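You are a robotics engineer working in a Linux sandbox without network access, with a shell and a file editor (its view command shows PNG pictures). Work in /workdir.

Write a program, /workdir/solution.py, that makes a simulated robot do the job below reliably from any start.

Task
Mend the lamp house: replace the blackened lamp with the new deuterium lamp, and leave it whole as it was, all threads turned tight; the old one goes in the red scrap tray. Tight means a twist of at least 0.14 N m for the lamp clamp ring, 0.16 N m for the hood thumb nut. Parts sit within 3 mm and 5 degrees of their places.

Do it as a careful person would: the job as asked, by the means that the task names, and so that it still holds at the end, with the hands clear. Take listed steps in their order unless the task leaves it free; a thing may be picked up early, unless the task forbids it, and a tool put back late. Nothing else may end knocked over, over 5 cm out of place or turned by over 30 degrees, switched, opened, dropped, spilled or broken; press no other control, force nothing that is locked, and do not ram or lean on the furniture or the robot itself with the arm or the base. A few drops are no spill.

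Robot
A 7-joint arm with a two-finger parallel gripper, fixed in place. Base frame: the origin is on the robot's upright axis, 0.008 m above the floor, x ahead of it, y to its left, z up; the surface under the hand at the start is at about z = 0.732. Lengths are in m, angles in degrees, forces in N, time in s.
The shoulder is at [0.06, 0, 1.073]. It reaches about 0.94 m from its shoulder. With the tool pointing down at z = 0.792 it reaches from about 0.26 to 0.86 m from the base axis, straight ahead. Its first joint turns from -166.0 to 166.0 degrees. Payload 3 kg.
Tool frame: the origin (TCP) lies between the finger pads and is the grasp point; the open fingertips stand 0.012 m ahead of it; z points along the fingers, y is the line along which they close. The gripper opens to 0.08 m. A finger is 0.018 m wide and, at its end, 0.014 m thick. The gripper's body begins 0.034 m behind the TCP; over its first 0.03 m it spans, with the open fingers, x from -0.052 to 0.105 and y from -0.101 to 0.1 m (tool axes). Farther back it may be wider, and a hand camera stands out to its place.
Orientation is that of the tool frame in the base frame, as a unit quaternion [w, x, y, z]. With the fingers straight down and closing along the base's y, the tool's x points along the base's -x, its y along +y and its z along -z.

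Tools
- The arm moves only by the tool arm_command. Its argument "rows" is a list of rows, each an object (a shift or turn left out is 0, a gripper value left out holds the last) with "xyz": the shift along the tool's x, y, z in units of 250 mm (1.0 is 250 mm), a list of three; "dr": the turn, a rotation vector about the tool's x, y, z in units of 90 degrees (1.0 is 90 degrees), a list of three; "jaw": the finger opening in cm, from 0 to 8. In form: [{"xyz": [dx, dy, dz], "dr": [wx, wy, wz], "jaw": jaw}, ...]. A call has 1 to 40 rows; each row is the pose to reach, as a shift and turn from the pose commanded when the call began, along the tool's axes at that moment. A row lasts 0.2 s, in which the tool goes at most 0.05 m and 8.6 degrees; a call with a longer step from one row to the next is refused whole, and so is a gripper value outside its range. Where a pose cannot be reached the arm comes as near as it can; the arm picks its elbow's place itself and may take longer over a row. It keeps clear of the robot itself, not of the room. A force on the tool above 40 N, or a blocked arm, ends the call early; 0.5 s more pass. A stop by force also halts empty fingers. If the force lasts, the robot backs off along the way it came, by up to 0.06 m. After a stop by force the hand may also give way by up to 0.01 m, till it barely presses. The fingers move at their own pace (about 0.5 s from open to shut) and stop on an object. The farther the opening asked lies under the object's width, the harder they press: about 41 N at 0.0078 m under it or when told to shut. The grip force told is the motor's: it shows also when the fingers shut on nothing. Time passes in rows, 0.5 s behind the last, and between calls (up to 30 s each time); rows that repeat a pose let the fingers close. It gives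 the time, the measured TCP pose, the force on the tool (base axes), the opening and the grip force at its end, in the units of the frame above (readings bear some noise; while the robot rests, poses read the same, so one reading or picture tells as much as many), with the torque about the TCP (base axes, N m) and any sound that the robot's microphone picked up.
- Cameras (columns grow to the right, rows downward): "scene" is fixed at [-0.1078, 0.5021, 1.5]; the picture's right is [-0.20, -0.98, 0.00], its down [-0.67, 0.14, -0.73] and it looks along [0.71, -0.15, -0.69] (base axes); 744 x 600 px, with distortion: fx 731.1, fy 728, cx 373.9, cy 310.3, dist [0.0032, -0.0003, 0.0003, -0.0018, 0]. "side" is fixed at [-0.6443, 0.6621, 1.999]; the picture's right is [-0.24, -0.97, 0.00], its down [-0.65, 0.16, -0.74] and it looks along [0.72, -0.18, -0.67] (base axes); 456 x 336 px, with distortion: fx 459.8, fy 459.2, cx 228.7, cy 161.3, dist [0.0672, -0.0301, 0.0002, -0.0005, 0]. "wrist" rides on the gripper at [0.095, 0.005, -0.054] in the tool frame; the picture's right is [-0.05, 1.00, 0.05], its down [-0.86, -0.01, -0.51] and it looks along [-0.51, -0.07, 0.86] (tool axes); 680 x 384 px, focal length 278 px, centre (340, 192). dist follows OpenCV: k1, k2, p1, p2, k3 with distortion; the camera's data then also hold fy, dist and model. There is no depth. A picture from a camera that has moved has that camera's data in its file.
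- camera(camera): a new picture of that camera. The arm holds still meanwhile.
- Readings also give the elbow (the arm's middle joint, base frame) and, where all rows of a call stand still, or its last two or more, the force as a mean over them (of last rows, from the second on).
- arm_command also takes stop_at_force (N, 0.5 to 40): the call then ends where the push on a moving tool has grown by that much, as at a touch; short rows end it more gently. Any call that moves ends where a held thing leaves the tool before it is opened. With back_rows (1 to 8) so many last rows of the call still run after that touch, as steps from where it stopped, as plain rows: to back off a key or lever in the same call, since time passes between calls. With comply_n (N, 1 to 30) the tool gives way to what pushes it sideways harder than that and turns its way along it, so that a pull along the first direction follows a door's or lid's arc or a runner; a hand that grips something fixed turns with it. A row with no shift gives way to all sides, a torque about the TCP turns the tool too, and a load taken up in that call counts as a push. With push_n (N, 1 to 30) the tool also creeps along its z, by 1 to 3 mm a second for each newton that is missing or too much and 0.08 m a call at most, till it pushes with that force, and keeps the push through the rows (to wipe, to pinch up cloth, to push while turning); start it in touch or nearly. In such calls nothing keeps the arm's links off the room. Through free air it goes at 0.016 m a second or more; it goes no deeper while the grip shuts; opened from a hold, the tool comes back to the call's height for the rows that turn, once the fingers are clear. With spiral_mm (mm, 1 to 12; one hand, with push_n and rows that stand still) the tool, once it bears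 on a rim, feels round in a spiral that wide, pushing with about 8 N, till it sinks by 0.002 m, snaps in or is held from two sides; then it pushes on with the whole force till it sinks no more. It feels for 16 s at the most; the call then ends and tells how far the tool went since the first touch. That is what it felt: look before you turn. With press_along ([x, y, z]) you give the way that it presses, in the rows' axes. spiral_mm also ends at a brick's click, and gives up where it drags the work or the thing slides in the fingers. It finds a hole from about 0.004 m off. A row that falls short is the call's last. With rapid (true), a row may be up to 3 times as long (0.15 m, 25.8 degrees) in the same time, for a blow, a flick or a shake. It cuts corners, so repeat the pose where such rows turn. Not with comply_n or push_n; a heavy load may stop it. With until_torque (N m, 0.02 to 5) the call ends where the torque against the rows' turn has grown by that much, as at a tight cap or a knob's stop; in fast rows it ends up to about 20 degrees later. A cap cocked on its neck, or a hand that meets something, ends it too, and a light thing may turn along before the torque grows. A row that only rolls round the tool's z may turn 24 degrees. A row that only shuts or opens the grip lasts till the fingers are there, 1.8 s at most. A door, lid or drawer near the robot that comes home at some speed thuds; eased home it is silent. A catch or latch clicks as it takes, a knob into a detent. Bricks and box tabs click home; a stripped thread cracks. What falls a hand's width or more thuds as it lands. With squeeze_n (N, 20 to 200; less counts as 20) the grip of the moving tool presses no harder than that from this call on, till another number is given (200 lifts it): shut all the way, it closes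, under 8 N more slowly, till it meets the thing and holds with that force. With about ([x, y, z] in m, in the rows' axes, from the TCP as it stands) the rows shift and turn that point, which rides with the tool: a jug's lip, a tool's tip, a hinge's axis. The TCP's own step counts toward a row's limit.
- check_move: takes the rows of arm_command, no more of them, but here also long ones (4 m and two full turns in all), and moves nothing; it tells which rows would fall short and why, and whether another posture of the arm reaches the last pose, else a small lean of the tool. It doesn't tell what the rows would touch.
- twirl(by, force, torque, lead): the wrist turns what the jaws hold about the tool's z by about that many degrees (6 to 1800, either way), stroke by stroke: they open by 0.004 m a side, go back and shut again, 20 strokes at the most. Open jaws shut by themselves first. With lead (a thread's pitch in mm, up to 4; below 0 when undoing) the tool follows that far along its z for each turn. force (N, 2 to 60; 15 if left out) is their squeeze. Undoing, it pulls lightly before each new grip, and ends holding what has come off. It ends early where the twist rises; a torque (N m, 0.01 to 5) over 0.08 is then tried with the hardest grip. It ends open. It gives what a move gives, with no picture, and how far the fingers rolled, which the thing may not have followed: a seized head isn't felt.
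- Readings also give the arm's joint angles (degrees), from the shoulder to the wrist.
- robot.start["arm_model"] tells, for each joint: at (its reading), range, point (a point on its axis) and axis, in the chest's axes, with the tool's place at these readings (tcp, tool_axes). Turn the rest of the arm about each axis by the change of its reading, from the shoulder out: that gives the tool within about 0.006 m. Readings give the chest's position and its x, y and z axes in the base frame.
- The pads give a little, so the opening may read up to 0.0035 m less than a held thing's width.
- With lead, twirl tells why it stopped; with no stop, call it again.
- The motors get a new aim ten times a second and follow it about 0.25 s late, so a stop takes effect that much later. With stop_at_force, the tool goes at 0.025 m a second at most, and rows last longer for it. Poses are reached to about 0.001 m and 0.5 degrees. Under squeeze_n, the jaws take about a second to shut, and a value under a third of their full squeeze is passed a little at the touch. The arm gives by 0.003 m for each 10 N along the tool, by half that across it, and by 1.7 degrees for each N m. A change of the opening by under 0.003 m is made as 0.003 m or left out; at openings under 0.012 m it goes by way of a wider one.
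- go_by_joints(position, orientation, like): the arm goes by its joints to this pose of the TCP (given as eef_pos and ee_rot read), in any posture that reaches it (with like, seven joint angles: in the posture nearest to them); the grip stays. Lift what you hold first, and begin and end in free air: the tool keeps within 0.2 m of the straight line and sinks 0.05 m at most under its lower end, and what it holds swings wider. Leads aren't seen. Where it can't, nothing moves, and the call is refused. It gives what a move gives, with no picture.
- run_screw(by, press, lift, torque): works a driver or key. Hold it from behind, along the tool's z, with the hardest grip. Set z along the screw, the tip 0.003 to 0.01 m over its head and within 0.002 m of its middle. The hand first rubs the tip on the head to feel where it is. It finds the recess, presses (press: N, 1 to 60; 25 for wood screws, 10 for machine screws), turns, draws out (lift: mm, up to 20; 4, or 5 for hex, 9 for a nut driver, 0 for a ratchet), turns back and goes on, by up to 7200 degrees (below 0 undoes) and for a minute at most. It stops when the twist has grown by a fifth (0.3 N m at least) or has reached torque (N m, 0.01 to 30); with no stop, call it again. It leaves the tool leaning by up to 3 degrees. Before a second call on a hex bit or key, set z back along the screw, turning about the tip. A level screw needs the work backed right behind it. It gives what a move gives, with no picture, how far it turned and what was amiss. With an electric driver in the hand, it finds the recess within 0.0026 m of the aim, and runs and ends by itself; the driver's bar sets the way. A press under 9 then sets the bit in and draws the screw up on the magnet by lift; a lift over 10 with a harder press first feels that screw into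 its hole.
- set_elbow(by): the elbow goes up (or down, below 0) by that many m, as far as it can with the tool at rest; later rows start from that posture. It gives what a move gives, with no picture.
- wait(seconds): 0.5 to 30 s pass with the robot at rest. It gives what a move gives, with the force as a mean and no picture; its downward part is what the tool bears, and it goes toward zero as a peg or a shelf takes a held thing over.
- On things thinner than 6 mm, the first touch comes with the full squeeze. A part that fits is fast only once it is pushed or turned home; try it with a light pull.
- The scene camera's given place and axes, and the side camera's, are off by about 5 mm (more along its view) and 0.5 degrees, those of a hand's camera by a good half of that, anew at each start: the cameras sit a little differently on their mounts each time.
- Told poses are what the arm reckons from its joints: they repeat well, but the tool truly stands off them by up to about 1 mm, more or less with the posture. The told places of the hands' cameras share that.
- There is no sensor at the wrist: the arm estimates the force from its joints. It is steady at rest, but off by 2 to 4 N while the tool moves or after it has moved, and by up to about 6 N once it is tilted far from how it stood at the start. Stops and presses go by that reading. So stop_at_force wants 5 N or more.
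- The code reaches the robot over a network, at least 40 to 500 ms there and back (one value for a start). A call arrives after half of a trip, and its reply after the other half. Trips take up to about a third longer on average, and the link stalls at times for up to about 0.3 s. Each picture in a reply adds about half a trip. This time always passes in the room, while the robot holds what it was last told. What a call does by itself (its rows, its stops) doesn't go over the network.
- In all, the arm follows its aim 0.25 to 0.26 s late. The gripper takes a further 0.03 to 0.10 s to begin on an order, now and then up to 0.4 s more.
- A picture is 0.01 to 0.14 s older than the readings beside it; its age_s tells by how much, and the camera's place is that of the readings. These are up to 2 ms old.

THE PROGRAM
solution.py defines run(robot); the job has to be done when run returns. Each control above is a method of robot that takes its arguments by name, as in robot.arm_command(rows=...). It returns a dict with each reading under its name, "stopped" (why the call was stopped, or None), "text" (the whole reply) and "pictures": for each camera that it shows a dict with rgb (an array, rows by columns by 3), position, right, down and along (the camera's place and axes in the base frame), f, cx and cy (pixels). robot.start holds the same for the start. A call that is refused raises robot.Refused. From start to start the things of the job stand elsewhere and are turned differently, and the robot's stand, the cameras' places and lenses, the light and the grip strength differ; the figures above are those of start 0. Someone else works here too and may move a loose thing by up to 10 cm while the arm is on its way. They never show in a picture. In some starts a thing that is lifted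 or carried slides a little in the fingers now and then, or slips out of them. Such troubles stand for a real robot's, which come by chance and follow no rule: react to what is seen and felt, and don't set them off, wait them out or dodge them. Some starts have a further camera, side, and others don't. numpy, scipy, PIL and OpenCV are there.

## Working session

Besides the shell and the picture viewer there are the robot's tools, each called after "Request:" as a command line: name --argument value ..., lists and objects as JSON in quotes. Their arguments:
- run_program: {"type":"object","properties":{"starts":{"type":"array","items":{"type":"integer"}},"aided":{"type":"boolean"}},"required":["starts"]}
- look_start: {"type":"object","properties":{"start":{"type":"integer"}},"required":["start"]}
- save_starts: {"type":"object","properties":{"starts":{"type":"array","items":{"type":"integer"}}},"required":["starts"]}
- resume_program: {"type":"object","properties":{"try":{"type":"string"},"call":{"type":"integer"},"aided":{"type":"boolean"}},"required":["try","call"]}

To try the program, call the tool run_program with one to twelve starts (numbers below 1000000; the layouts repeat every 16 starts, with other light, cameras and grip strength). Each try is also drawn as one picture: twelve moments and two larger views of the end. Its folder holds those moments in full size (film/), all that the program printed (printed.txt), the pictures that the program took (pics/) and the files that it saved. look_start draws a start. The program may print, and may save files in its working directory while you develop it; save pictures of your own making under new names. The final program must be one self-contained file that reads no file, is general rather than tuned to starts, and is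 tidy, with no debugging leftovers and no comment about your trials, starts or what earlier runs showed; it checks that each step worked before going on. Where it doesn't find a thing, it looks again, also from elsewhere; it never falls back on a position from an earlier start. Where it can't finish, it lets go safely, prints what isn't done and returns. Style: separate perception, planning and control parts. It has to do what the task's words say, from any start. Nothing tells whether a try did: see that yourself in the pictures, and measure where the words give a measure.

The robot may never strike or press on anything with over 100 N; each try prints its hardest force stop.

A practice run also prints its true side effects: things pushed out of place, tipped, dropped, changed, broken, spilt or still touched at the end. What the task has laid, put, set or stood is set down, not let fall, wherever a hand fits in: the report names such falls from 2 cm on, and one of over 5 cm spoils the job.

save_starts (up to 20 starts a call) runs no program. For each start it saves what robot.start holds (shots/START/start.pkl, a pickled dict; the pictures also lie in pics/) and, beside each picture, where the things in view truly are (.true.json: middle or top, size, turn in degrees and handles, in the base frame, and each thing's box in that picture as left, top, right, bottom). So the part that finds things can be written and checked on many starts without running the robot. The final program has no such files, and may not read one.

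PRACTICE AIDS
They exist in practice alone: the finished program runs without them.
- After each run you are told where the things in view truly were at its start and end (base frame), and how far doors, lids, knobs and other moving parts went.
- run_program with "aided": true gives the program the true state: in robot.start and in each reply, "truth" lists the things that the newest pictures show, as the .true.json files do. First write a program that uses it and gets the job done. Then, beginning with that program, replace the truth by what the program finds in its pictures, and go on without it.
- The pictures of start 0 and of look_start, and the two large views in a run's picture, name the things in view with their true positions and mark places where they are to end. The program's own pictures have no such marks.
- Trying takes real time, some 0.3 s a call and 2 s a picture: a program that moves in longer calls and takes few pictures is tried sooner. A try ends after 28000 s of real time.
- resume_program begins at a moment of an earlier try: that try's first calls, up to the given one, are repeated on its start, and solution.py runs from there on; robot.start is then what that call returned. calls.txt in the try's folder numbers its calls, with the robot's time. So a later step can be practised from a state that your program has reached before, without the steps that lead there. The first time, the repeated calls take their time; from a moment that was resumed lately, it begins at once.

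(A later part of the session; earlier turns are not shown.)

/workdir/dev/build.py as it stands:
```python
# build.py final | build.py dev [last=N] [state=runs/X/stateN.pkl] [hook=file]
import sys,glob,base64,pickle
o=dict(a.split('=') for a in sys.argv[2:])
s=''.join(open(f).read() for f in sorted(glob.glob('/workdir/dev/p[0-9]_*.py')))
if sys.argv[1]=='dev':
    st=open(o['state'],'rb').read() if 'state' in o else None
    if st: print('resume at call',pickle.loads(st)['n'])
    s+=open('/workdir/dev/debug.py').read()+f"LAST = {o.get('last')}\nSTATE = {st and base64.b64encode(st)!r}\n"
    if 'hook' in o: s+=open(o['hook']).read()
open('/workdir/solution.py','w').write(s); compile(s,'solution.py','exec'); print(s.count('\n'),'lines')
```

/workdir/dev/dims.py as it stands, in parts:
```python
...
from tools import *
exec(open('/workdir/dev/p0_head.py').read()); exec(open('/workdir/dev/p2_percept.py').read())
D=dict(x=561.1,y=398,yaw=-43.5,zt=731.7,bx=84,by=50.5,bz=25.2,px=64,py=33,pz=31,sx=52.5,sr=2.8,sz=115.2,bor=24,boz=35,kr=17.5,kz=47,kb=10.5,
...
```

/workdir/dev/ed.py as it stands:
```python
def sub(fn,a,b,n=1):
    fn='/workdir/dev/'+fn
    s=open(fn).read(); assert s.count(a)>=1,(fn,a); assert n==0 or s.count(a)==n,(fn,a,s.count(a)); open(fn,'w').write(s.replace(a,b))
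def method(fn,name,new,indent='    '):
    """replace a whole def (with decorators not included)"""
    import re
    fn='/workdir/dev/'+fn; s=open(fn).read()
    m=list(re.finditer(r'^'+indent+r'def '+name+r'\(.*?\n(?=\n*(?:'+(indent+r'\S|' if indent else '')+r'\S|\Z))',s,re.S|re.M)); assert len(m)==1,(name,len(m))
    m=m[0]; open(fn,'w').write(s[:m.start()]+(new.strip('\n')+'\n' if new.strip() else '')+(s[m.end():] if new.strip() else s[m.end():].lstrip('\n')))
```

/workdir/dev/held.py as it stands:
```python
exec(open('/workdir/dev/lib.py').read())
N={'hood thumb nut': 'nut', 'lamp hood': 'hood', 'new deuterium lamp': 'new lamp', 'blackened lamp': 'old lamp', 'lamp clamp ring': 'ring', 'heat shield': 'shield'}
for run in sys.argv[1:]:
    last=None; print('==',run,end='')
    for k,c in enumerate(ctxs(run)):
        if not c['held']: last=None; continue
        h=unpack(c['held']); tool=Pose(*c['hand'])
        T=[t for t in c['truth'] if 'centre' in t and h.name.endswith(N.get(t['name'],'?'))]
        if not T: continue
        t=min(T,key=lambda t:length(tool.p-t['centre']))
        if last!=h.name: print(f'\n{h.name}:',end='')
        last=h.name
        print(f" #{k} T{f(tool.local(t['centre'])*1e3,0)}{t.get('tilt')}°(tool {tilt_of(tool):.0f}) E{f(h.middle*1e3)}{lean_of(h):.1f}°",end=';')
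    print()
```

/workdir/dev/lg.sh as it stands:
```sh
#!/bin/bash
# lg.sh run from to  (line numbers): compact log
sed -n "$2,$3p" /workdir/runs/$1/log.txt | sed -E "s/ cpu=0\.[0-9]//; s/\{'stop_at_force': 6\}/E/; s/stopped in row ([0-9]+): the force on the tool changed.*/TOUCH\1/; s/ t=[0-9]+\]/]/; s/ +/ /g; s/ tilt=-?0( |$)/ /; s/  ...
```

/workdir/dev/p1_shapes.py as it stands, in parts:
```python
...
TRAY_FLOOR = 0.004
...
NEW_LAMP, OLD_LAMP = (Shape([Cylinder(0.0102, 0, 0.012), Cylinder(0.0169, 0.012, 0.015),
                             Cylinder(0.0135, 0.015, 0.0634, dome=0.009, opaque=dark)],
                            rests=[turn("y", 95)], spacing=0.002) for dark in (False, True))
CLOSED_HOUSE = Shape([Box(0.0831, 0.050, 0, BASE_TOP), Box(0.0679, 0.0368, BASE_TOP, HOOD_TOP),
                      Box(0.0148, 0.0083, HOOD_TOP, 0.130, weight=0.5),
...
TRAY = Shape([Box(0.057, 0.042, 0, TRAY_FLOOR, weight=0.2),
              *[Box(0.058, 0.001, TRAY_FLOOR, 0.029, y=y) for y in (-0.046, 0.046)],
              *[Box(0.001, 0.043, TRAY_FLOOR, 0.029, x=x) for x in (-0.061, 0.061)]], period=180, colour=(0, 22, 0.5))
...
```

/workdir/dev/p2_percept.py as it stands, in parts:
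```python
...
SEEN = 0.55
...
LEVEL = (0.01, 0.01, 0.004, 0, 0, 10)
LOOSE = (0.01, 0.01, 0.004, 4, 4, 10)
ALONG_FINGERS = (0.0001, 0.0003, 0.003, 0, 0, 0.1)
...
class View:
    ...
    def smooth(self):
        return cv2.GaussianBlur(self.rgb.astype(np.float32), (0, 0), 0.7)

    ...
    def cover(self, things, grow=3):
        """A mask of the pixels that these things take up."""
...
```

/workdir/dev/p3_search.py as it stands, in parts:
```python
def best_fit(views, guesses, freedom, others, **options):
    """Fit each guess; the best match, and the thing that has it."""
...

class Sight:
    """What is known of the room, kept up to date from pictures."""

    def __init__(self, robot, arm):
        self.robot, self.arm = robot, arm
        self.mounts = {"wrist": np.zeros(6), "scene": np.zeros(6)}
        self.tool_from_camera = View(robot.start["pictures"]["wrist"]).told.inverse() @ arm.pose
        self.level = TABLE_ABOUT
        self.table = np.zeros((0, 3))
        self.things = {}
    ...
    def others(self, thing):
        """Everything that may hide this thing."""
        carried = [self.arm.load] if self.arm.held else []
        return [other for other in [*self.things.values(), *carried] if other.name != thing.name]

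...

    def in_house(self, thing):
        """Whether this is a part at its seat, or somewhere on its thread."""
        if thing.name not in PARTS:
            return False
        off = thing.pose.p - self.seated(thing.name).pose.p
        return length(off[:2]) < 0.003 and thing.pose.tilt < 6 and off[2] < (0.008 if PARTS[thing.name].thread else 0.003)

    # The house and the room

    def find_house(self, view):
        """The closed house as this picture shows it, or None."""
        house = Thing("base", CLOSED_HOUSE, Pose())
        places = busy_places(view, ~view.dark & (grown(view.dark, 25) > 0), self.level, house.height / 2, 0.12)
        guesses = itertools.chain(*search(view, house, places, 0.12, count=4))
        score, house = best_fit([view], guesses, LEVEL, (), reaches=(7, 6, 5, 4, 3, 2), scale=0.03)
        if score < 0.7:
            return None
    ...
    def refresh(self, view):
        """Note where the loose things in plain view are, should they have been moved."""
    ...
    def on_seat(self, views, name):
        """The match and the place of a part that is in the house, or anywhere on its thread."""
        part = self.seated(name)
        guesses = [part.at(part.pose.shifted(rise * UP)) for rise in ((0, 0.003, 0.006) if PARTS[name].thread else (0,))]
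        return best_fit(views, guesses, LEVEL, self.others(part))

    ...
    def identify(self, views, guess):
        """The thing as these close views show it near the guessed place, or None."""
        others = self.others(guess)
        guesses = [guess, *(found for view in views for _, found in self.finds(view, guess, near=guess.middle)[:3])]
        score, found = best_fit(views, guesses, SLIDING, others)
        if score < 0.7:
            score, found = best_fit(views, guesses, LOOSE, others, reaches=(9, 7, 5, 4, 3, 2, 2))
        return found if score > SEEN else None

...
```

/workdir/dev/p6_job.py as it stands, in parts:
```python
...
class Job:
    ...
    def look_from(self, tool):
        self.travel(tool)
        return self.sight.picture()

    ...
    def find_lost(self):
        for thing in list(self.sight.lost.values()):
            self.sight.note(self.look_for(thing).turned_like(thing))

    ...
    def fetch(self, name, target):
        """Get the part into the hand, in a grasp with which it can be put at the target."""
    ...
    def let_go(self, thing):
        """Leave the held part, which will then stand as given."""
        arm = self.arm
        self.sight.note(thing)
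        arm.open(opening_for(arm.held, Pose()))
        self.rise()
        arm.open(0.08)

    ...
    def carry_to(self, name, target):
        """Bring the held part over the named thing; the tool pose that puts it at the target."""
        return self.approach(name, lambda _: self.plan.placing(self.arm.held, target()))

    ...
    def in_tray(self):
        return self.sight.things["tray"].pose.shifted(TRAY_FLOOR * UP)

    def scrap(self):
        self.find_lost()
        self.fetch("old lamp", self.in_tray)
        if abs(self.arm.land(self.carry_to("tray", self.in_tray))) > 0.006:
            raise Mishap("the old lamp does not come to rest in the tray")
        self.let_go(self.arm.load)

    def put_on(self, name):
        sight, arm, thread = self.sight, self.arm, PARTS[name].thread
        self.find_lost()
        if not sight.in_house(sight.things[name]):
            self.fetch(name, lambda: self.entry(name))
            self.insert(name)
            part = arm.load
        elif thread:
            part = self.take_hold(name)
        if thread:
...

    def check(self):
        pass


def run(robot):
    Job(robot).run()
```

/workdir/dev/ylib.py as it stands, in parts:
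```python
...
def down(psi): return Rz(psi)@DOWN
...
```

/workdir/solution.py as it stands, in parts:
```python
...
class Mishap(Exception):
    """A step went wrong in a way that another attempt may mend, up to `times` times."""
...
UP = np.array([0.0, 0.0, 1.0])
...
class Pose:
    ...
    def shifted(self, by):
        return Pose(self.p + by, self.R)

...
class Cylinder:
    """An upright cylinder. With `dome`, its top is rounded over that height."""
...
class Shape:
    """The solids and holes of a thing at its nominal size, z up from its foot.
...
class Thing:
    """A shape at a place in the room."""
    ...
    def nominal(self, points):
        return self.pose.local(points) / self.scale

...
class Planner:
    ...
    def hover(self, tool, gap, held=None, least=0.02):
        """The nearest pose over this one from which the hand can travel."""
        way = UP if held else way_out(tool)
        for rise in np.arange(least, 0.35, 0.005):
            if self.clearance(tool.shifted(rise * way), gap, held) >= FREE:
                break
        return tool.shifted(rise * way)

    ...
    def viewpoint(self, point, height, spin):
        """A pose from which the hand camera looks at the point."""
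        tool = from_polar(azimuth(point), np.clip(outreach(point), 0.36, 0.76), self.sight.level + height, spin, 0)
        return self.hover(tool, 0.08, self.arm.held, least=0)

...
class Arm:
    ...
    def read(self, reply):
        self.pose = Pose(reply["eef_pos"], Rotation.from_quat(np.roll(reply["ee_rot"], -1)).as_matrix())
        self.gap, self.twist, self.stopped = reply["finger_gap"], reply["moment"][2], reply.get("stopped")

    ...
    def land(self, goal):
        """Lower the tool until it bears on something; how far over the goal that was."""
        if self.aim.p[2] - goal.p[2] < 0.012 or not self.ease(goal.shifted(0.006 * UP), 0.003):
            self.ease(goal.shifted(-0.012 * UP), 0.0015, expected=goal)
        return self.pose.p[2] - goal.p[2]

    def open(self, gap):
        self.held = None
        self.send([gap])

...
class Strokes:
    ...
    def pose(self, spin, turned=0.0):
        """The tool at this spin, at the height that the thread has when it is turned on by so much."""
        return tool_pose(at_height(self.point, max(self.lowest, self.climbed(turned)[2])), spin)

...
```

```bash
cd /workdir && cat > /tmp/e.py <<'EOF'
exec(open('/workdir/dev/ed.py').read())
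sub('p1_shapes.py','CLOSED_HOUSE =','BULB = Shape([Cylinder(0.009, 0.028, 0.056)])\nCLOSED_HOUSE =')
sub('p3_search.py','''class Sight:
''','''def is_other_lamp(view, thing):
    """Whether a lamp's glass shows blackened where it should be clear, or the other way round."""
    if thing.shape not in (OLD_LAMP, NEW_LAMP):
        return False
    shown = ~view.cover([view.hand])
    masks = view.cover([Thing("bulb", BULB, thing.pose)], 0), view.cover([thing], 8) & ~view.cover([thing])
    if min(np.sum(mask & shown) for mask in masks) < 10:
        return False
    glass, beside = (np.median(view.smooth[mask & shown], axis=0) + 1 for mask in masks)
    browner = (glass[0] - glass[2]) / glass.mean() - (beside[0] - beside[2]) / beside.mean() > 0.25
    return (glass.mean() / beside.mean() < (1.2 if browner else 0.65)) != (thing.shape is OLD_LAMP)


class Sight:
''')
sub('p3_search.py','''reaches=(9, 7, 5, 4, 3, 2, 2))
        return found if score > SEEN else None''','''reaches=(9, 7, 5, 4, 3, 2, 2))
        return found if score > SEEN and not all(is_other_lamp(view, found) for view in views) else None''')
sub('p3_search.py','return best_fit(views, guesses, LEVEL, self.others(part))','return best_fit(views, guesses, ON_AXIS, self.others(part))')
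sub('p2_percept.py','LOOSE = (','ON_AXIS = (0.0003, 0.0003, 0.003, 0, 0, 1)\nLOOSE = (')
sub('p3_search.py','''    # The house and the room
''','''    def in_tray(self, thing):
        return np.all(np.abs(self.things["tray"].nominal(thing.middle)) < TRAY.bounds[1] + (-0.008, -0.008, 0.012))

    # The house and the room
''')
method('p6_job.py','in_tray','''
    def tray_floor(self):
        return self.sight.things["tray"].pose.shifted(TRAY_FLOOR * UP)
''')
method('p6_job.py','scrap','''
    def scrap(self):
        self.find_lost()
        self.fetch("old lamp", self.tray_floor)
        if abs(self.arm.land(self.carry_to("tray", self.tray_floor))) > 0.008:
            raise Mishap("the old lamp does not come to rest in the tray")
        self.let_go(self.arm.load)
        if not self.is_scrapped(self.look_from(self.plan.hover(self.arm.aim, 0.08, least=0.01))):
            raise Mishap("the old lamp is not seen in the tray")

    def is_scrapped(self, view):
        self.sight.refresh(view)
        self.sight.check(view, "old lamp")
        self.find_lost()
        return self.sight.in_tray(self.sight.things["old lamp"])
''')
method('p6_job.py','check','''
    def check(self):
        sight = self.sight
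        self.find_lost()
        if not self.is_scrapped(self.look_from(self.plan.viewpoint(sight.things["tray"].pose.p, 0.15, 0))):
            self.scrap()
        view = self.look_from(self.plan.viewpoint(sight.things["base"].pose.p, 0.19, 0))
        for name in ("hood", "left nut", "right nut"):
            sight.check(view, name)
            if name in sight.lost or not sight.in_house(sight.things[name]):
                self.put_on(name)
''')
EOF
python3 /tmp/e.py && python3 dev/build.py dev && python3 -m pyflakes solution.py 2>&1 | head
```

```text
1893 lines
python3.13: No module named pyflakes
```

Request:
run_program --starts '[1,2,3,4,7,8,9,10,11,12,13,15]' --aided true

```text
start 1: the program ran to its end; ended at 1660 s after 546 calls; force stops 0; side effects: lh lamp old is still touched; lh ring was turned back after it was tightened; picture: runs/017_start1/film.png
truly, at the start (base frame, m): new deuterium lamp middle [0.365, 0.611, 0.772], turned 130.0 degrees; lamp hood middle [0.573, 0.519, 0.818], turned -52.0 degrees; hood thumb nut middle [0.541, 0.561, 0.858], turned -52.0 degrees; hood thumb nut middle [0.605, 0.477, 0.858], turned 43.0 degrees; red scrap tray top [0.777, 0.349, 0.744], turned -54.0 degrees
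truly, at the end (base frame, m): new deuterium lamp middle [0.365, 0.611, 0.772], turned 130.0 degrees; heat shield middle [0.393, 0.439, 0.775], turned -52.0 degrees; lamp hood middle [0.594, 0.24, 0.793], turned -81.0 degrees; lamp clamp ring middle [0.573, 0.519, 0.791], turned -34.0 degrees; hood thumb nut middle [0.585, 0.29, 0.833], turned -39.0 degrees; hood thumb nut middle [0.474, 0.359, 0.748], turned 74.0 degrees; blackened lamp middle [0.572, 0.52, 0.807], turned -53.0 degrees; red scrap tray top [0.777, 0.349, 0.744], turned -54.0 degrees; lamp house base middle [0.575, 0.516, 0.798], turned -54.0 degrees; lamp holder middle [0.443, 0.662, 0.752], turned -49.0 degrees; leaflet middle [0.772, 0.714, 0.863], turned -47.0 degrees; red scrap tray middle [0.777, 0.349, 0.754], turned -54.0 degrees
0@0/0s 1@20/49s 2@39/122s 3@60/199s Trouble: the hand is caught on its way up.
4@93/264s 5@108/298s Trouble: the hand is caught on its way up.
Trouble: the hand is caught on its way up.
Trouble: the hand is caught on its way up.
Trouble: the hand is caught on its way up.
Trouble: the hand is caught on its way up.
Trouble: the hand is caught on its way up.
Trouble: the hand is caught on its way up.
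Trouble: the hand is caught on its way up.
Not done: take off the clamp ring; put the old lamp in the scrap tray; fit the new lamp; fit the clamp ring; fit the heat shield; fit the hood; fit the right nut; fit the left nut; check the result

start 2: the program ran to its end; ended at 1531 s after 885 calls; force stops 0; side effects: none; picture: runs/017_start2/film.png
truly, at the start (base frame, m): new deuterium lamp middle [0.39, 0.463, 0.748], turned 123.0 degrees; lamp hood middle [0.607, 0.44, 0.812], turned -39.0 degrees; hood thumb nut middle [0.565, 0.474, 0.852], turned -39.0 degrees; hood thumb nut middle [0.649, 0.407, 0.852], turned -39.0 degrees; red scrap tray top [0.838, 0.281, 0.736], turned -49.0 degrees
truly, at the end (base frame, m): new deuterium lamp middle [0.606, 0.44, 0.801], turned 40.0 degrees; lamp hood middle [0.606, 0.44, 0.812], turned -39.0 degrees; hood thumb nut middle [0.468, 0.322, 0.741], turned -179.0 degrees; hood thumb nut middle [0.627, 0.22, 0.744], turned 110.0 degrees; blackened lamp middle [0.84, 0.281, 0.769], turned 151.0 degrees; red scrap tray top [0.839, 0.281, 0.736], turned -49.0 degrees; lamp house base middle [0.609, 0.438, 0.791], turned -39.0 degrees
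0@0/0s 1@20/42s 2@45/135s 3@69/227s 4@85/255s 5@100/282s 6@143/399s 7@160/429s Trouble: the new lamp does not go home.
8@270/596s 9@360/761s 10@378/792s 11@399/828s Trouble: the right nut does not go home.
Trouble: the right nut does not go home.
Trouble: the right nut slipped out of the fingers.
Trouble: the right nut cannot be turned the right way.
Trouble: the right nut cannot be turned the right way.
Trouble: the right nut cannot be turned the right way.
Trouble: the right nut cannot be turned the right way.
Not done: fit the right nut; fit the left nut; check the result

start 3: the program ran to its end; ended at 553 s after 204 calls; force stops 0; side effects: none; picture: runs/017_start3/film.png
truly, at the start (base frame, m): new deuterium lamp middle [0.073, 0.542, 0.761], turned 99.0 degrees; lamp hood middle [0.102, 0.62, 0.806], turned -7.0 degrees; hood thumb nut middle [0.052, 0.626, 0.844], turned -7.0 degrees; hood thumb nut middle [0.153, 0.613, 0.846], turned -83.0 degrees; red scrap tray top [0.401, 0.652, 0.735], turned 14.0 degrees; red scrap tray middle [0.401, 0.652, 0.745], turned 14.0 degrees; lamp house base middle [0.105, 0.619, 0.787], turned -7.0 degrees
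truly, at the end (base frame, m): new deuterium lamp middle [-0.218, 0.421, 0.745], turned 31.0 degrees; heat shield middle [-0.059, 0.42, 0.765], turned 16.0 degrees; lamp hood middle [0.162, 0.379, 0.782], turned -15.0 degrees; lamp clamp ring middle [-0.218, 0.539, 0.74], turned -108.0 degrees; hood thumb nut middle [-0.098, 0.54, 0.739], turned -21.0 degrees; hood thumb nut middle [0.282, 0.499, 0.739], turned -26.0 degrees; blackened lamp middle [0.399, 0.651, 0.765], turned -27.0 degrees; red scrap tray top [0.401, 0.653, 0.735], turned 14.0 degrees; lamp holder middle [-0.144, 0.662, 0.742], turned 36.0 degrees
0@0/0s 1@20/46s 2@42/126s 3@62/191s 4@77/221s 5@92/251s 6@150/426s 7@167/458s Trouble: a move was refused (row 1 steps farther than a row can; nothing moved).
Trouble: a move was refused (row 1 steps farther than a row can; nothing moved).
Trouble: a move was refused (row 1 steps farther than a row can; nothing moved).
Trouble: a move was refused (row 1 steps farther than a row can; nothing moved).
Trouble: the arm fell short of its pose.
Not done: fit the new lamp; fit the clamp ring; fit the heat shield; fit the hood; fit the right nut; fit the left nut; check the result

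start 4: the program ran to its end; ended at 1109 s after 408 calls; force stops 0; side effects: none; picture: runs/017_start4/film.png
truly, at the start (base frame, m): new deuterium lamp middle [0.322, 0.537, 0.765], turned -101.0 degrees; lamp hood middle [0.393, 0.609, 0.811], turned -30.0 degrees; hood thumb nut middle [0.348, 0.635, 0.851], turned 142.0 degrees; hood thumb nut middle [0.438, 0.583, 0.85], turned -30.0 degrees; red scrap tray top [0.645, 0.458, 0.738], turned -40.0 degrees; lamp holder middle [0.166, 0.727, 0.746], turned -19.0 degrees
truly, at the end (base frame, m): new deuterium lamp middle [0.393, 0.61, 0.8], turned -132.0 degrees; lamp hood middle [0.393, 0.611, 0.811], turned -31.0 degrees; hood thumb nut middle [0.349, 0.636, 0.85], turned 12.0 degrees; hood thumb nut middle [0.438, 0.584, 0.85], turned -66.0 degrees; blackened lamp middle [0.647, 0.458, 0.769], turned -50.0 degrees; red scrap tray top [0.645, 0.459, 0.738], turned -40.0 degrees; lamp house base middle [0.397, 0.608, 0.791], turned -30.0 degrees
0@0/0s 1@20/45s 2@42/128s 3@66/228s 4@81/260s 5@96/291s 6@144/437s 7@161/470s 8@179/504s 9@273/720s 10@299/771s 11@317/810s 12@360/958s 13@403/1098s The lamp house is mended.

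start 7: the program ran to its end; ended at 460 s after 162 calls; force stops 0; side effects: none; picture: runs/017_start7/film.png
truly, at the start (base frame, m): new deuterium lamp middle [0.456, 0.808, 0.775], turned 72.0 degrees; lamp hood middle [0.495, 0.569, 0.82], turned -39.0 degrees; hood thumb nut middle [0.455, 0.601, 0.858], turned -39.0 degrees; hood thumb nut middle [0.534, 0.537, 0.858], turned -39.0 degrees; red scrap tray top [0.748, 0.395, 0.748], turned -31.0 degrees; lamp house base middle [0.497, 0.567, 0.8], turned -39.0 degrees; lamp holder middle [0.348, 0.718, 0.756], turned -77.0 degrees
truly, at the end (base frame, m): new deuterium lamp middle [0.456, 0.808, 0.775], turned 72.0 degrees; heat shield middle [0.235, 0.61, 0.778], turned -15.0 degrees; lamp hood middle [0.315, 0.31, 0.796], turned -39.0 degrees; lamp clamp ring middle [0.575, 0.329, 0.753], turned -108.0 degrees; hood thumb nut middle [0.315, 0.488, 0.752], turned -118.0 degrees; hood thumb nut middle [0.475, 0.369, 0.752], turned -139.0 degrees; blackened lamp middle [0.75, 0.396, 0.779], turned -51.0 degrees; red scrap tray top [0.748, 0.395, 0.748], turned -31.0 degrees; lamp house base middle [0.497, 0.567, 0.8], turned -39.0 degrees
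0@0/0s 1@20/44s 2@43/133s 3@67/225s 4@82/255s 5@97/286s 6@144/422s 7@161/455s Trouble: there is no room for the hand at the new lamp.
Trouble: there is no room for the hand at the new lamp.
Trouble: there is no room for the hand at the new lamp.
Trouble: there is no room for the hand at the new lamp.
Not done: fit the new lamp; fit the clamp ring; fit the heat shield; fit the hood; fit the right nut; fit the left nut; check the result

start 8: the program ran to its end; ended at 720 s after 405 calls; force stops 0; side effects: none; picture: runs/017_start8/film.png
truly, at the start (base frame, m): new deuterium lamp middle [0.254, 0.662, 0.775], turned -86.0 degrees; lamp hood middle [0.429, 0.581, 0.822], turned -53.0 degrees; hood thumb nut middle [0.397, 0.624, 0.863], turned 136.0 degrees; hood thumb nut middle [0.461, 0.538, 0.864], turned 104.0 degrees; red scrap tray top [0.69, 0.466, 0.746], turned -27.0 degrees; lamp house base middle [0.431, 0.579, 0.801], turned -53.0 degrees
truly, at the end (base frame, m): new deuterium lamp middle [0.429, 0.582, 0.81], turned -111.0 degrees; heat shield middle [0.43, 0.582, 0.81], turned -54.0 degrees; lamp hood middle [0.128, 0.562, 0.796], turned -22.0 degrees; lamp clamp ring middle [0.429, 0.582, 0.794], turned 51.0 degrees; hood thumb nut middle [0.289, 0.482, 0.751], turned 168.0 degrees; hood thumb nut middle [0.469, 0.362, 0.751], turned 166.0 degrees; blackened lamp middle [0.69, 0.464, 0.778], turned -77.0 degrees; red scrap tray top [0.691, 0.466, 0.746], turned -27.0 degrees; lamp holder middle [0.203, 0.752, 0.754], turned -22.0 degrees; lamp house base middle [0.431, 0.579, 0.801], turned -53.0 degrees
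0@0/0s 1@20/38s 2@41/103s 3@61/161s 4@77/187s 5@92/211s 6@133/314s 7@150/340s 8@168/368s 9@275/523s 10@293/551s Trouble: the hood slipped out of the fingers.
Trouble: the lamp house is not seen in its place.
Trouble: the lamp house is not seen in its place.
Trouble: the lamp house is not seen in its place.
Trouble: the lamp house is not seen in its place.
Not done: fit the hood; fit the right nut; fit the left nut; check the result

start 9: the program ran to its end; ended at 1157 s after 438 calls; force stops 0; side effects: none; picture: runs/017_start9/film.png
truly, at the start (base frame, m): new deuterium lamp middle [0.224, 0.829, 0.782], turned 177.0 degrees; lamp hood middle [0.385, 0.557, 0.829], turned -13.0 degrees; hood thumb nut middle [0.333, 0.569, 0.87], turned 114.0 degrees; hood thumb nut middle [0.438, 0.544, 0.871], turned 148.0 degrees; red scrap tray top [0.67, 0.466, 0.753], turned -18.0 degrees
truly, at the end (base frame, m): new deuterium lamp middle [0.386, 0.559, 0.818], turned -149.0 degrees; lamp hood middle [0.386, 0.559, 0.829], turned -13.0 degrees; hood thumb nut middle [0.334, 0.571, 0.87], turned 52.0 degrees; hood thumb nut middle [0.439, 0.546, 0.87], turned -5.0 degrees; blackened lamp middle [0.671, 0.468, 0.785], turned -38.0 degrees; red scrap tray top [0.67, 0.466, 0.753], turned -18.0 degrees; lamp house base middle [0.39, 0.558, 0.808], turned -13.0 degrees
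0@0/0s 1@20/45s 2@43/136s 3@65/219s 4@80/250s 5@95/282s 6@136/400s 7@155/434s 8@173/470s 9@248/634s 10@266/670s 11@292/730s Trouble: the thread does not come tight.
Trouble: the thread does not come tight.
12@381/984s Trouble: the thread does not come tight.
13@433/1145s The lamp house is mended.

start 10: the program ran to its end; ended at 445 s after 187 calls; force stops 0; side effects: lh lamp old is still touched; picture: runs/017_start10/film.png
truly, at the start (base frame, m): new deuterium lamp middle [0.306, 0.635, 0.766], turned 18.0 degrees; lamp hood middle [0.523, 0.505, 0.811], turned -65.0 degrees; hood thumb nut middle [0.502, 0.552, 0.85], turned -65.0 degrees; hood thumb nut middle [0.545, 0.458, 0.85], turned -65.0 degrees; red scrap tray top [0.749, 0.276, 0.739], turned -43.0 degrees; lamp house base middle [0.525, 0.502, 0.792], turned -65.0 degrees; lamp holder middle [0.384, 0.655, 0.746], turned -52.0 degrees
truly, at the end (base frame, m): new deuterium lamp middle [0.306, 0.635, 0.766], turned 18.0 degrees; heat shield middle [0.224, 0.484, 0.769], turned -49.0 degrees; lamp hood middle [0.382, 0.278, 0.787], turned -77.0 degrees; lamp clamp ring middle [0.381, 0.389, 0.757], turned 124.0 degrees; hood thumb nut middle [0.343, 0.444, 0.743], turned -142.0 degrees; hood thumb nut middle [0.563, 0.305, 0.743], turned -168.0 degrees; blackened lamp middle [0.391, 0.396, 0.756], turned 131.0 degrees; red scrap tray top [0.749, 0.276, 0.739], turned -43.0 degrees; lamp house base middle [0.524, 0.501, 0.792], turned -66.0 degrees; lamp holder middle [0.384, 0.655, 0.746], turned -52.0 degrees; red scrap tray middle [0.749, 0.276, 0.749], turned -43.0 degrees; leaflet middle [0.731, 0.632, 0.866], turned -40.0 degrees
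0@0/0s 1@20/40s 2@43/121s 3@66/204s 4@81/230s 5@96/256s Trouble: the clamp ring slipped out of the fingers.
Trouble: the hand is caught on its way up.
Trouble: the clamp ring does not come to rest on the table.
Trouble: the clamp ring does not come to rest on the table.
Trouble: the clamp ring does not come to rest on the table.
Trouble: the clamp ring does not come to rest on the table.
Trouble: the clamp ring does not come to rest on the table.
Trouble: the clamp ring does not come to rest on the table.
Trouble: the clamp ring does not come to rest on the table.
Trouble: the clamp ring does not come to rest on the table.
Not done: take off the clamp ring; put the old lamp in the scrap tray; fit the new lamp; fit the clamp ring; fit the heat shield; fit the hood; fit the right nut; fit the left nut; check the result

start 11: the program ran to its end; ended at 930 s after 427 calls; force stops 0; side effects: none; picture: runs/017_start11/film.png
truly, at the start (base frame, m): new deuterium lamp middle [0.167, 0.722, 0.767], turned 177.0 degrees; lamp hood middle [0.354, 0.66, 0.813], turned -52.0 degrees; hood thumb nut middle [0.322, 0.701, 0.854], turned -81.0 degrees; hood thumb nut middle [0.386, 0.619, 0.852], turned -52.0 degrees; red scrap tray top [0.622, 0.569, 0.739], turned -36.0 degrees
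truly, at the end (base frame, m): new deuterium lamp middle [0.353, 0.659, 0.801], turned 115.0 degrees; lamp hood middle [0.353, 0.66, 0.813], turned -52.0 degrees; hood thumb nut middle [0.321, 0.7, 0.852], turned -108.0 degrees; hood thumb nut middle [0.386, 0.618, 0.852], turned 133.0 degrees; blackened lamp middle [0.621, 0.571, 0.77], turned 64.0 degrees; red scrap tray top [0.622, 0.57, 0.739], turned -36.0 degrees; lamp house base middle [0.356, 0.657, 0.792], turned -52.0 degrees
0@0/0s 1@20/42s 2@41/108s 3@64/192s 4@80/220s 5@95/246s 6@146/383s 7@165/413s 8@183/442s 9@292/624s 10@310/653s 11@336/697s 12@375/814s 13@422/921s The lamp house is mended.

start 12: the program ran to its end; ended at 2267 s after 1181 calls; force stops 0; side effects: none; picture: runs/017_start12/film.png
truly, at the start (base frame, m): new deuterium lamp middle [0.181, 0.715, 0.775], turned -85.0 degrees; lamp hood middle [0.421, 0.588, 0.822], turned -38.0 degrees; hood thumb nut middle [0.38, 0.62, 0.861], turned -38.0 degrees; hood thumb nut middle [0.463, 0.556, 0.863], turned -127.0 degrees; red scrap tray top [0.646, 0.421, 0.747], turned -53.0 degrees
truly, at the end (base frame, m): new deuterium lamp middle [0.421, 0.586, 0.81], turned -107.0 degrees; lamp hood middle [0.42, 0.587, 0.822], turned -37.0 degrees; hood thumb nut middle [0.378, 0.618, 0.861], turned 133.0 degrees; hood thumb nut middle [0.462, 0.554, 0.861], turned 117.0 degrees; blackened lamp middle [0.647, 0.422, 0.779], turned -63.0 degrees; red scrap tray top [0.647, 0.421, 0.747], turned -53.0 degrees; lamp house base middle [0.423, 0.584, 0.801], turned -37.0 degrees
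0@0/0s 1@20/42s 2@42/118s 3@62/180s 4@77/208s 5@92/235s 6@136/354s 7@153/383s 8@171/415s 9@1047/1940s 10@1065/1971s 11@1083/2005s 12@1134/2127s 13@1176/2258s The lamp house is mended.

start 13: the program ran to its end; ended at 930 s after 407 calls; force stops 0; side effects: none; picture: runs/017_start13/film.png
truly, at the start (base frame, m): new deuterium lamp middle [0.449, 0.613, 0.762], turned -117.0 degrees; lamp hood middle [0.556, 0.482, 0.808], turned -33.0 degrees; hood thumb nut middle [0.512, 0.511, 0.85], turned -3.0 degrees; hood thumb nut middle [0.6, 0.453, 0.849], turned 65.0 degrees; red scrap tray top [0.789, 0.284, 0.734], turned -51.0 degrees; lamp house base middle [0.559, 0.48, 0.788], turned -33.0 degrees
truly, at the end (base frame, m): new deuterium lamp middle [0.557, 0.482, 0.797], turned -111.0 degrees; lamp hood middle [0.557, 0.482, 0.808], turned -34.0 degrees; hood thumb nut middle [0.512, 0.511, 0.848], turned -132.0 degrees; hood thumb nut middle [0.6, 0.453, 0.848], turned -38.0 degrees; blackened lamp middle [0.789, 0.284, 0.766], turned -61.0 degrees; red scrap tray top [0.789, 0.284, 0.734], turned -51.0 degrees; lamp house base middle [0.559, 0.48, 0.788], turned -33.0 degrees
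0@0/0s 1@20/42s 2@42/119s 3@64/197s 4@79/224s 5@94/251s 6@145/388s 7@162/416s 8@180/446s 9@274/623s 10@292/654s 11@310/686s 12@351/794s 13@402/921s The lamp house is mended.

start 15: the program ran to its end; ended at 1335 s after 555 calls; force stops 0; side effects: none; picture: runs/017_start15/film.png
truly, at the start (base frame, m): new deuterium lamp middle [0.262, 0.775, 0.769], turned -75.0 degrees; lamp hood middle [0.408, 0.655, 0.814], turned -37.0 degrees; hood thumb nut middle [0.368, 0.685, 0.853], turned 78.0 degrees; hood thumb nut middle [0.449, 0.624, 0.852], turned 66.0 degrees; red scrap tray top [0.672, 0.567, 0.743], turned -50.0 degrees
truly, at the end (base frame, m): new deuterium lamp middle [0.408, 0.656, 0.803], turned -61.0 degrees; lamp hood middle [0.408, 0.655, 0.814], turned -37.0 degrees; hood thumb nut middle [0.368, 0.686, 0.852], turned -121.0 degrees; hood thumb nut middle [0.448, 0.625, 0.852], turned 118.0 degrees; blackened lamp middle [0.671, 0.567, 0.773], turned -99.0 degrees; red scrap tray top [0.672, 0.567, 0.743], turned -50.0 degrees; lamp house base middle [0.41, 0.653, 0.794], turned -37.0 degrees
0@0/0s 1@20/47s 2@41/121s 3@63/204s 4@78/236s 5@93/267s 6@145/424s 7@162/457s 8@180/492s 9@430/1001s 10@448/1037s 11@466/1075s 12@503/1192s 13@550/1324s The lamp house is mended.
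```

```bash
cd /workdir
n=$(grep -n "STEP 3" runs/017_start1/log.txt | head -1 | cut -d: -f1); dev/lg.sh 017_start1 $((n-34)) $((n+24)) 135 | grep -v "gap=[78][0-9]\|grasp\|approach\|sweep"
```

```text
[41] PIC 10 wrist
[41] fit follow_house 0.89 hood d=[0.5 1.0 0.0] [0.0 0.0 0.0]
[41] fit follow_house 0.89 hood d=[0.4 -1.1 0.0] [0.0 0.0 0.1]
[41] fit on_seat 0.84 right nut d=[-0.2 0.0 -0.1] [0.0 0.0 -0.0]
[42] . 2 [605.3 476.9 900.1] spin=116 e=[-0.2 -0.3 -0.3] F=[0.5 1.9 1.7] Mz=-0.07 gap=37.8 
[43] . 9 E [605.2 477.4 865.7] spin=116 e=[-0.3 0.2 0.2] F=[1.0 -0.4 2.5] Mz=0.05 gap=37.8 
[44] . 2 {'squeeze_n': 42} [605.3 477.0 865.8] spin=116 e=[-0.2 -0.2 0.3] F=[0.7 -1.2 2.5] Mz=0.02 gap=23.0 g=37.9 
[44] take_hold right nut None -> right nut@[605.5 477.2 850.2] yaw=-52.7 tilt=0.0
[45] . 30 [605.2 476.5 866.4] spin=208 e=[-0.3 -0.7 -3.4] F=[-0.2 -2.0 -4.9] Mz=-0.01 gap=23.4 g=38.7 
[46] . 34 [605.1 476.6 867.1] spin=208 e=[-0.4 -0.6 -3.6] F=[0.4 -2.5 -6.9] Mz=-0.19 gap=23.4 g=38.0 
[47] . 34 [605.6 476.8 868.2] spin=208 e=[0.1 -0.4 -3.3] F=[0.2 0.2 -4.0] Mz=0.08 gap=23.0 g=37.6 
[48] . 34 [605.4 476.3 868.7] spin=208 e=[-0.1 -0.9 -3.7] F=[1.4 -0.2 -5.5] Mz=-0.1 gap=23.8 g=38.0 
[49] . 34 [605.8 477.1 869.8] spin=208 e=[0.3 -0.1 -3.4] F=[0.8 1.2 -7.5] Mz=-0.06 gap=23.0 g=38.2 
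[50] . 34 [605.4 477.1 873.8] spin=208 e=[-0.1 -0.1 -0.3] F=[1.6 0.5 0.5] Mz=-0.01 gap=23.8 g=37.8 
[50] undo -> None
[51] PIC 11 wrist right nut:true-est=[1 -0 -0] tilt 0/0
[51] fit learn_grip 0.82 right nut d=[-0.1 0.0 -0.5] [-0.0 -0.0 0.0]
[52] . 7 E [605.3 477.4 899.0] spin=208 e=[-0.2 0.2 -0.1] F=[0.9 0.3 1.1] Mz=0.13 gap=23.8 g=38.1 
[53] PIC 12 wrist right nut:true-est=[-0 0 -1] tilt 0/0
[53] pick right nut -> None cpu=1.1
[53] parking right nut@[0.1 0.0 14.7] yaw=122.0 tilt=179.9 -> [473.1 358.8 753.9] spin=195 
[54] . 10 [472.9 358.7 773.3] spin=195 e=[-0.2 -0.1 -0.6] F=[-0.5 0.4 2.4] Mz=-0.13 gap=23.8 g=37.6 
[55] PIC 13 wrist right nut:true-est=[0 0 -1] tilt 0/0
[56] . 5 E [473.3 358.2 759.5] spin=195 e=[0.2 -0.5 -0.4] F=[2.0 -0.6 1.5] Mz=-0.08 gap=23.8 g=38.4 
[57] . 12 E [473.5 359.1 755.5] spin=195 e=[0.4 0.4 -0.0] F=[2.8 -0.9 2.9] Mz=-0.13 gap=23.8 g=37.9 TOUCH5
[57] land [473.1 358.8 753.9] spin=195 -> 0.0016
[58] . 1 [473.5 359.1 755.5] spin=195 e=[0.4 0.4 -0.0] F=[2.9 -0.7 2.4] Mz=-0.14 gap=37.8 
[59] . 8 E [472.9 359.1 785.0] spin=195 e=[-0.2 0.4 -0.5] F=[-0.4 1.0 -1.1] Mz=-0.09 gap=37.8 
[60] park -> None
[60] STEP 3 take off the hood
[62] PIC 14 wrist
[62] fit follow_house 0.84 hood d=[0.5 0.0 0.0] [0.0 0.0 0.0]
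[62] fit follow_house 0.84 hood d=[0.5 0.0 0.0] [0.0 0.0 0.0]
[62] fit on_seat 0.84 hood d=[0.3 0.0 -0.1] [0.0 0.0 0.0]
[63] . 2 [573.9 519.5 899.3] spin=82 e=[0.2 0.2 -0.2] F=[0.7 0.5 1.1] Mz=-0.09 gap=31.2 
[64] . 9 E [574.2 519.2 864.6] spin=82 e=[0.5 -0.1 0.2] F=[-0.2 0.9 1.8] Mz=-0.06 gap=31.2 
[65] . 2 {'squeeze_n': 42} [574.1 519.1 864.7] spin=82 e=[0.4 -0.2 0.3] F=[-0.7 0.6 1.7] Mz=0.01 gap=17.5 g=38.1 
[65] take_hold hood None -> hood@[573.6 519.4 764.3] yaw=-52.7 tilt=0.0
[66] PIC 15 wrist
[66] fit learn_grip 0.87 hood d=[-0.1 0.2 0.1] [0.0 -0.0 -0.0]
[67] . 33 E [573.8 518.9 868.8] spin=82 e=[0.1 -0.4 0.0] F=[0.1 0.1 -0.2] Mz=0.06 gap=17.5 g=37.7 TOUCH4
[68] . 32 E [573.8 519.0 869.5] spin=82 e=[0.1 -0.3 0.0] F=[-0.3 0.1 -0.2] Mz=0.05 gap=17.5 g=38.2 TOUCH3
[68] pick hood MISHAP the hand is caught on its way up
[69] . 2 {'squeeze_n': 42} [573.5 519.5 869.5] spin=82 e=[-0.2 0.2 0.0] F=[-0.8 -0.4 -0.3] Mz=0.13 gap=17.5 g=37.9 
[70] . 32 E [574.3 519.0 995.0] spin=82 e=[0.6 -0.3 0.5] F=[0.6 1.0 -3.6] Mz=-0.19 gap=17.5 g=37.5 
[70] parking hood@[-0.3 0.1 100.4] yaw=0.1 tilt=179.8 -> [593.2 239.0 839.6] spin=75 
[71] . 13 [593.5 238.8 860.0] spin=75 e=[0.3 -0.1 0.4] F=[-0.3 0.4 0.3] Mz=-0.02 gap=17.5 g=38.3 
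[72] PIC 16 wrist right nut:true-est=[111 -68 105] tilt 0/0
[73] . 5 E [593.7 238.9 845.9] spin=75 e=[0.5 -0.0 0.3] F=[1.1 -0.1 0.2] Mz=-0.12 gap=17.5 g=37.2 
[74] . 12 E [593.8 238.8 839.2] spin=75 e=[0.6 -0.1 -0.0] F=[0.0 -0.7 -0.1] Mz=-0.14 gap=17.5 g=38.4 TOUCH8
```

```bash
cd /workdir && n=$(grep -n "MISHAP" runs/017_start10/log.txt | head -1 | cut -d: -f1); dev/lg.sh 017_start10 $((n-9)) $((n+62)) 150 | grep -v "gap=[78][0-9]\|grasp\|approach\|sweep"
```

```text
[128] . 10 [523.0 504.7 800.8] spin=39 e=[-0.4 0.2 -3.2] F=[1.1 2.7 -4.3] Mz=0.09 gap=43.2 g=20.4 
[129] . 10 [523.1 505.0 801.2] spin=39 e=[-0.3 0.5 -2.9] F=[1.5 4.3 -4.8] Mz=0.05 gap=43.2 g=20.5 
[130] . 10 [523.0 504.9 801.1] spin=39 e=[-0.4 0.4 -3.1] F=[-0.9 2.5 -3.7] Mz=0.12 gap=43.2 g=20.8 
[131] . 10 [523.0 504.4 800.8] spin=39 e=[-0.4 -0.1 -3.6] F=[0.4 4.2 -6.2] Mz=0.16 gap=43.2 g=20.8 
[132] . 10 [523.1 504.8 804.2] spin=39 e=[-0.3 0.3 -0.3] F=[0.1 -1.2 -0.3] Mz=0.05 gap=43.2 g=20.8 
[132] undo -> None
[133] PIC 24 wrist clamp ring:true-est=[-0 -1 -2] tilt 0/0
[133] fit learn_grip 0.88 clamp ring d=[-0.1 -0.0 -1.5] [0.0 -0.0 -0.0]
[134] . 17 E [522.9 505.3 823.6] spin=39 e=[-0.5 0.8 0.0] F=[-1.3 -0.1 1.6] Mz=0.16 gap=30.8 stopped in row 5: the held thing left the tool; the comma
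[134] pick clamp ring MISHAP the clamp ring slipped out of the fingers
[135] . 2 {'squeeze_n': 28} [523.0 505.3 823.6] spin=39 e=[-0.4 0.8 0.0] F=[-1.3 -0.1 1.6] Mz=0.15 gap=24.8 g=25.4 
[136] . 13 E [523.0 505.2 827.6] spin=39 e=[-0.4 0.7 0.0] F=[-2.0 -0.5 0.7] Mz=0.19 gap=24.8 g=24.4 TOUCH3
[137] . 12 E [522.9 505.1 827.7] spin=39 e=[-0.5 0.6 0.0] F=[-1.0 -1.2 1.3] Mz=0.21 gap=24.8 g=24.4 TOUCH2
[138] . 2 {'squeeze_n': 28} [522.8 505.0 827.6] spin=39 e=[-0.6 0.5 -0.1] F=[-1.1 -1.2 1.8] Mz=0.21 gap=24.8 g=24.8 
[139] . 12 E [522.8 505.2 873.1] spin=39 e=[-0.6 0.7 0.4] F=[-1.2 0.6 -0.1] Mz=0.02 gap=24.8 g=24.9 
[139] parking clamp ring@[0.0 -0.0 20.3] yaw=-28.0 tilt=179.7 -> [563.7 184.7 754.8] spin=45 
[140] . 14 [563.9 184.9 776.9] spin=45 e=[0.3 0.2 2.1] F=[-0.8 1.3 3.7] Mz=0.1 gap=24.4 g=20.2 
[141] PIC 25 wrist clamp ring:true-est=[11 25 -8] tilt 85/1 old lamp:true-est=[47 -306 -40] tilt 74/0
[141] fit best 0.30 clamp ring d=[0.0 0.0 -2.7] [-0.0 -0.0 0.0]
[141] fit best 0.38 clamp ring d=[0.2 0.5 0.8] [2.1 -1.0 -0.0]
[142] . 6 E [563.2 184.4 770.3] spin=45 e=[-0.5 -0.4 0.0] F=[-0.2 -3.2 0.4] Mz=0.03 gap=24.0 g=22.3 TOUCH5
[143] . 4 E [563.0 185.5 768.7] spin=45 tilt=1 e=[-0.7 0.7 0.0] F=[-1.2 -0.8 2.0] Mz=0.22 gap=24.0 g=22.5 TOUCH3
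[144] . 3 E [563.5 185.5 768.0] spin=45 tilt=1 e=[-0.2 0.7 -0.0] F=[-2.7 -0.4 1.6] Mz=0.14 gap=24.0 g=23.0 TOUCH3
[144] land [563.7 184.7 754.8] spin=45 -> 0.0132
[144] park MISHAP the clamp ring does not come to rest on the table
[145] . 2 {'squeeze_n': 28} [562.7 185.4 768.2] spin=45 tilt=1 e=[-1.0 0.6 0.2] F=[-2.7 0.1 2.0] Mz=0.19 gap=24.0 g=22.7 
[146] . 2 E [562.9 185.3 773.7] spin=45 tilt=1 e=[-0.8 0.5 0.7] F=[-1.3 0.9 0.0] Mz=0.21 gap=24.0 g=22.8 
[146] parking clamp ring@[-0.4 -0.7 20.4] yaw=-28.1 tilt=179.7 -> [542.9 24.9 755.0] spin=45 
[147] . 7 [542.2 25.8 773.8] spin=45 e=[-0.7 0.9 -1.2] F=[-1.7 -2.0 1.3] Mz=0.19 gap=24.0 g=22.6 
[148] PIC 26 wrist clamp ring:true-est=[16 18 -1] tilt 90/0 old lamp:true-est=[30 -467 -39] tilt 90/0
[148] fit best 0.23 clamp ring d=[0.0 -0.0 -0.0] [0.0 -0.0 -0.0]
[148] fit best 0.33 clamp ring d=[-5.2 -5.7 0.7] [1.1 -1.0 -0.0]
[149] . 5 E [542.4 25.3 768.2] spin=45 e=[-0.2 0.1 -0.0] F=[-2.3 0.2 2.1] Mz=0.22 gap=24.0 g=22.5 TOUCH5
[150] . 3 E [543.2 25.0 767.1] spin=45 e=[0.5 -0.1 0.0] F=[-2.0 -1.2 2.6] Mz=0.22 gap=24.0 g=22.4 TOUCH3
[151] . 3 E [542.6 25.1 767.2] spin=45 e=[-0.1 -0.1 -0.0] F=[-1.8 -0.9 3.7] Mz=0.13 gap=24.0 g=22.6 TOUCH3
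[151] land [542.9 24.9 755.0] spin=45 -> 0.0122
[151] park MISHAP the clamp ring does not come to rest on the table
[152] . 2 {'squeeze_n': 28} [542.6 25.1 767.2] spin=45 e=[-0.1 -0.1 -0.0] F=[-1.6 -0.7 2.9] Mz=0.14 gap=24.0 g=22.4 
[153] . 2 E [542.0 25.2 771.5] spin=45 e=[-0.7 0.0 -0.7] F=[-1.9 -0.4 1.7] Mz=0.19 gap=24.0 g=22.7 
[153] parking clamp ring@[-0.4 -0.7 20.4] yaw=-28.1 tilt=179.7 -> [422.9 144.4 755.0] spin=60 
[154] . 8 [422.5 144.3 790.4] spin=60 e=[-0.4 -0.2 0.4] F=[0.3 1.0 1.5] Mz=0.13 gap=24.0 g=22.3 
[155] PIC 27 wrist clamp ring:true-est=[3 24 -1] tilt 90/0 old lamp:true-est=[-98 -344 -22] tilt 90/0
[155] fit best 0.25 clamp ring d=[-0.0 0.0 0.1] [-0.0 -0.0 -0.0]
[155] fit best 0.28 clamp ring d=[-0.5 -3.6 0.0] [-7.5 1.1 -0.0]
[156] . 10 E [423.3 144.8 767.1] spin=60 e=[0.4 0.4 0.0] F=[-0.2 -0.3 3.0] Mz=0.28 gap=24.0 g=22.5 TOUCH10
[157] . 3 E [423.1 144.9 767.0] spin=60 e=[0.2 0.5 -0.0] F=[0.5 0.0 2.4] Mz=0.23 gap=24.0 g=22.9 TOUCH2
[157] land [422.9 144.4 755.0] spin=60 -> 0.0120
[157] park MISHAP the clamp ring does not come to rest on the table
[158] . 2 {'squeeze_n': 28} [423.2 144.9 767.0] spin=60 e=[0.3 0.5 -0.0] F=[0.2 -0.1 2.8] Mz=0.23 gap=24.0 g=23.1 
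[159] . 7 E [423.5 144.4 792.1] spin=60 e=[0.6 -0.0 0.1] F=[-2.0 0.5 -1.0] Mz=0.24 gap=24.0 g=22.5 
[159] parking clamp ring@[-0.4 -0.6 20.4] yaw=-28.1 tilt=179.7 -> [223.3 364.0 755.0] spin=60 
[160] . 16 [222.8 363.9 775.2] spin=60 e=[-0.5 -0.1 0.2] F=[-0.1 -1.7 1.1] Mz=0.15 gap=24.0 g=22.5 
[161] PIC 28 wrist clamp ring:true-est=[-15 20 -1] tilt 91/0 old lamp:true-est=[-310 -128 -37] tilt 90/0
[161] fit best 0.21 clamp ring d=[-0.0 -0.0 0.1] [-0.0 0.0 0.0]
[161] fit best 0.26 clamp ring d=[0.8 -1.1 -0.4] [-6.1 -4.4 0.0]
[162] . 5 E [223.5 365.1 767.0] spin=60 e=[0.2 1.1 0.0] F=[0.2 1.4 1.2] Mz=0.21 gap=24.0 g=22.1 TOUCH5
[163] . 3 E [223.6 364.9 766.9] spin=60 e=[0.3 0.9 -0.0] F=[-0.4 -0.2 0.9] Mz=0.19 gap=24.0 g=22.5 TOUCH3
[163] land [223.3 364.0 755.0] spin=60 -> 0.0119
[163] park MISHAP the clamp ring does not come to rest on the table
[164] . 2 {'squeeze_n': 28} [223.6 364.8 766.9] spin=60 e=[0.3 0.8 -0.0] F=[-0.6 -0.4 0.7] Mz=0.18 gap=24.0 g=22.4 
[165] . 3 E [223.5 364.0 776.8] spin=60 e=[0.2 -0.0 -0.1] F=[0.2 -0.9 0.5] Mz=0.16 gap=24.0 g=22.3 
[165] parking clamp ring@[-0.5 -0.7 20.4] yaw=-28.1 tilt=179.7 -> [83.6 563.8 755.0] spin=60 
[166] . 12 [83.0 563.9 774.6] spin=60 tilt=1 e=[-0.6 0.1 -0.4] F=[-1.6 -0.7 -0.4] Mz=0.16 gap=24.0 g=22.3 
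[167] PIC 29 wrist clamp ring:true-est=[-23 13 -1] tilt 91/0 old lamp:true-est=[-454 68 -38] tilt 90/0
[167] fit best 0.21 clamp ring d=[-0.0 -0.0 0.7] [-0.0 0.0 0.0]
[167] fit best 0.29 clamp ring d=[6.4 -4.2 1.4] [1.1 1.7 -0.0]
[168] . 5 E [83.0 564.2 767.0] spin=60 e=[-0.6 0.4 -0.0] F=[-1.9 -1.8 0.6] Mz=0.13 gap=24.0 g=22.5 TOUCH5
[169] . 3 E [82.9 564.2 766.8] spin=60 e=[-0.7 0.4 -0.0] F=[-1.9 -1.1 0.8] Mz=0.11 gap=24.0 g=22.9 TOUCH3
[169] land [83.6 563.8 755.0] spin=60 -> 0.0118
[169] park MISHAP the clamp ring does not come to rest on the table
[170] . 2 {'squeeze_n': 28} [83.0 564.1 766.8] spin=60 e=[-0.6 0.3 -0.0] F=[-1.9 -1.2 0.3] Mz=0.12 gap=24.0 g=22.5 
[171] . 3 E [83.3 563.6 777.2] spin=60 e=[-0.3 -0.2 0.4] F=[-0.8 0.8 0.1] Mz=0.03 gap=24.0 g=22.8 
```

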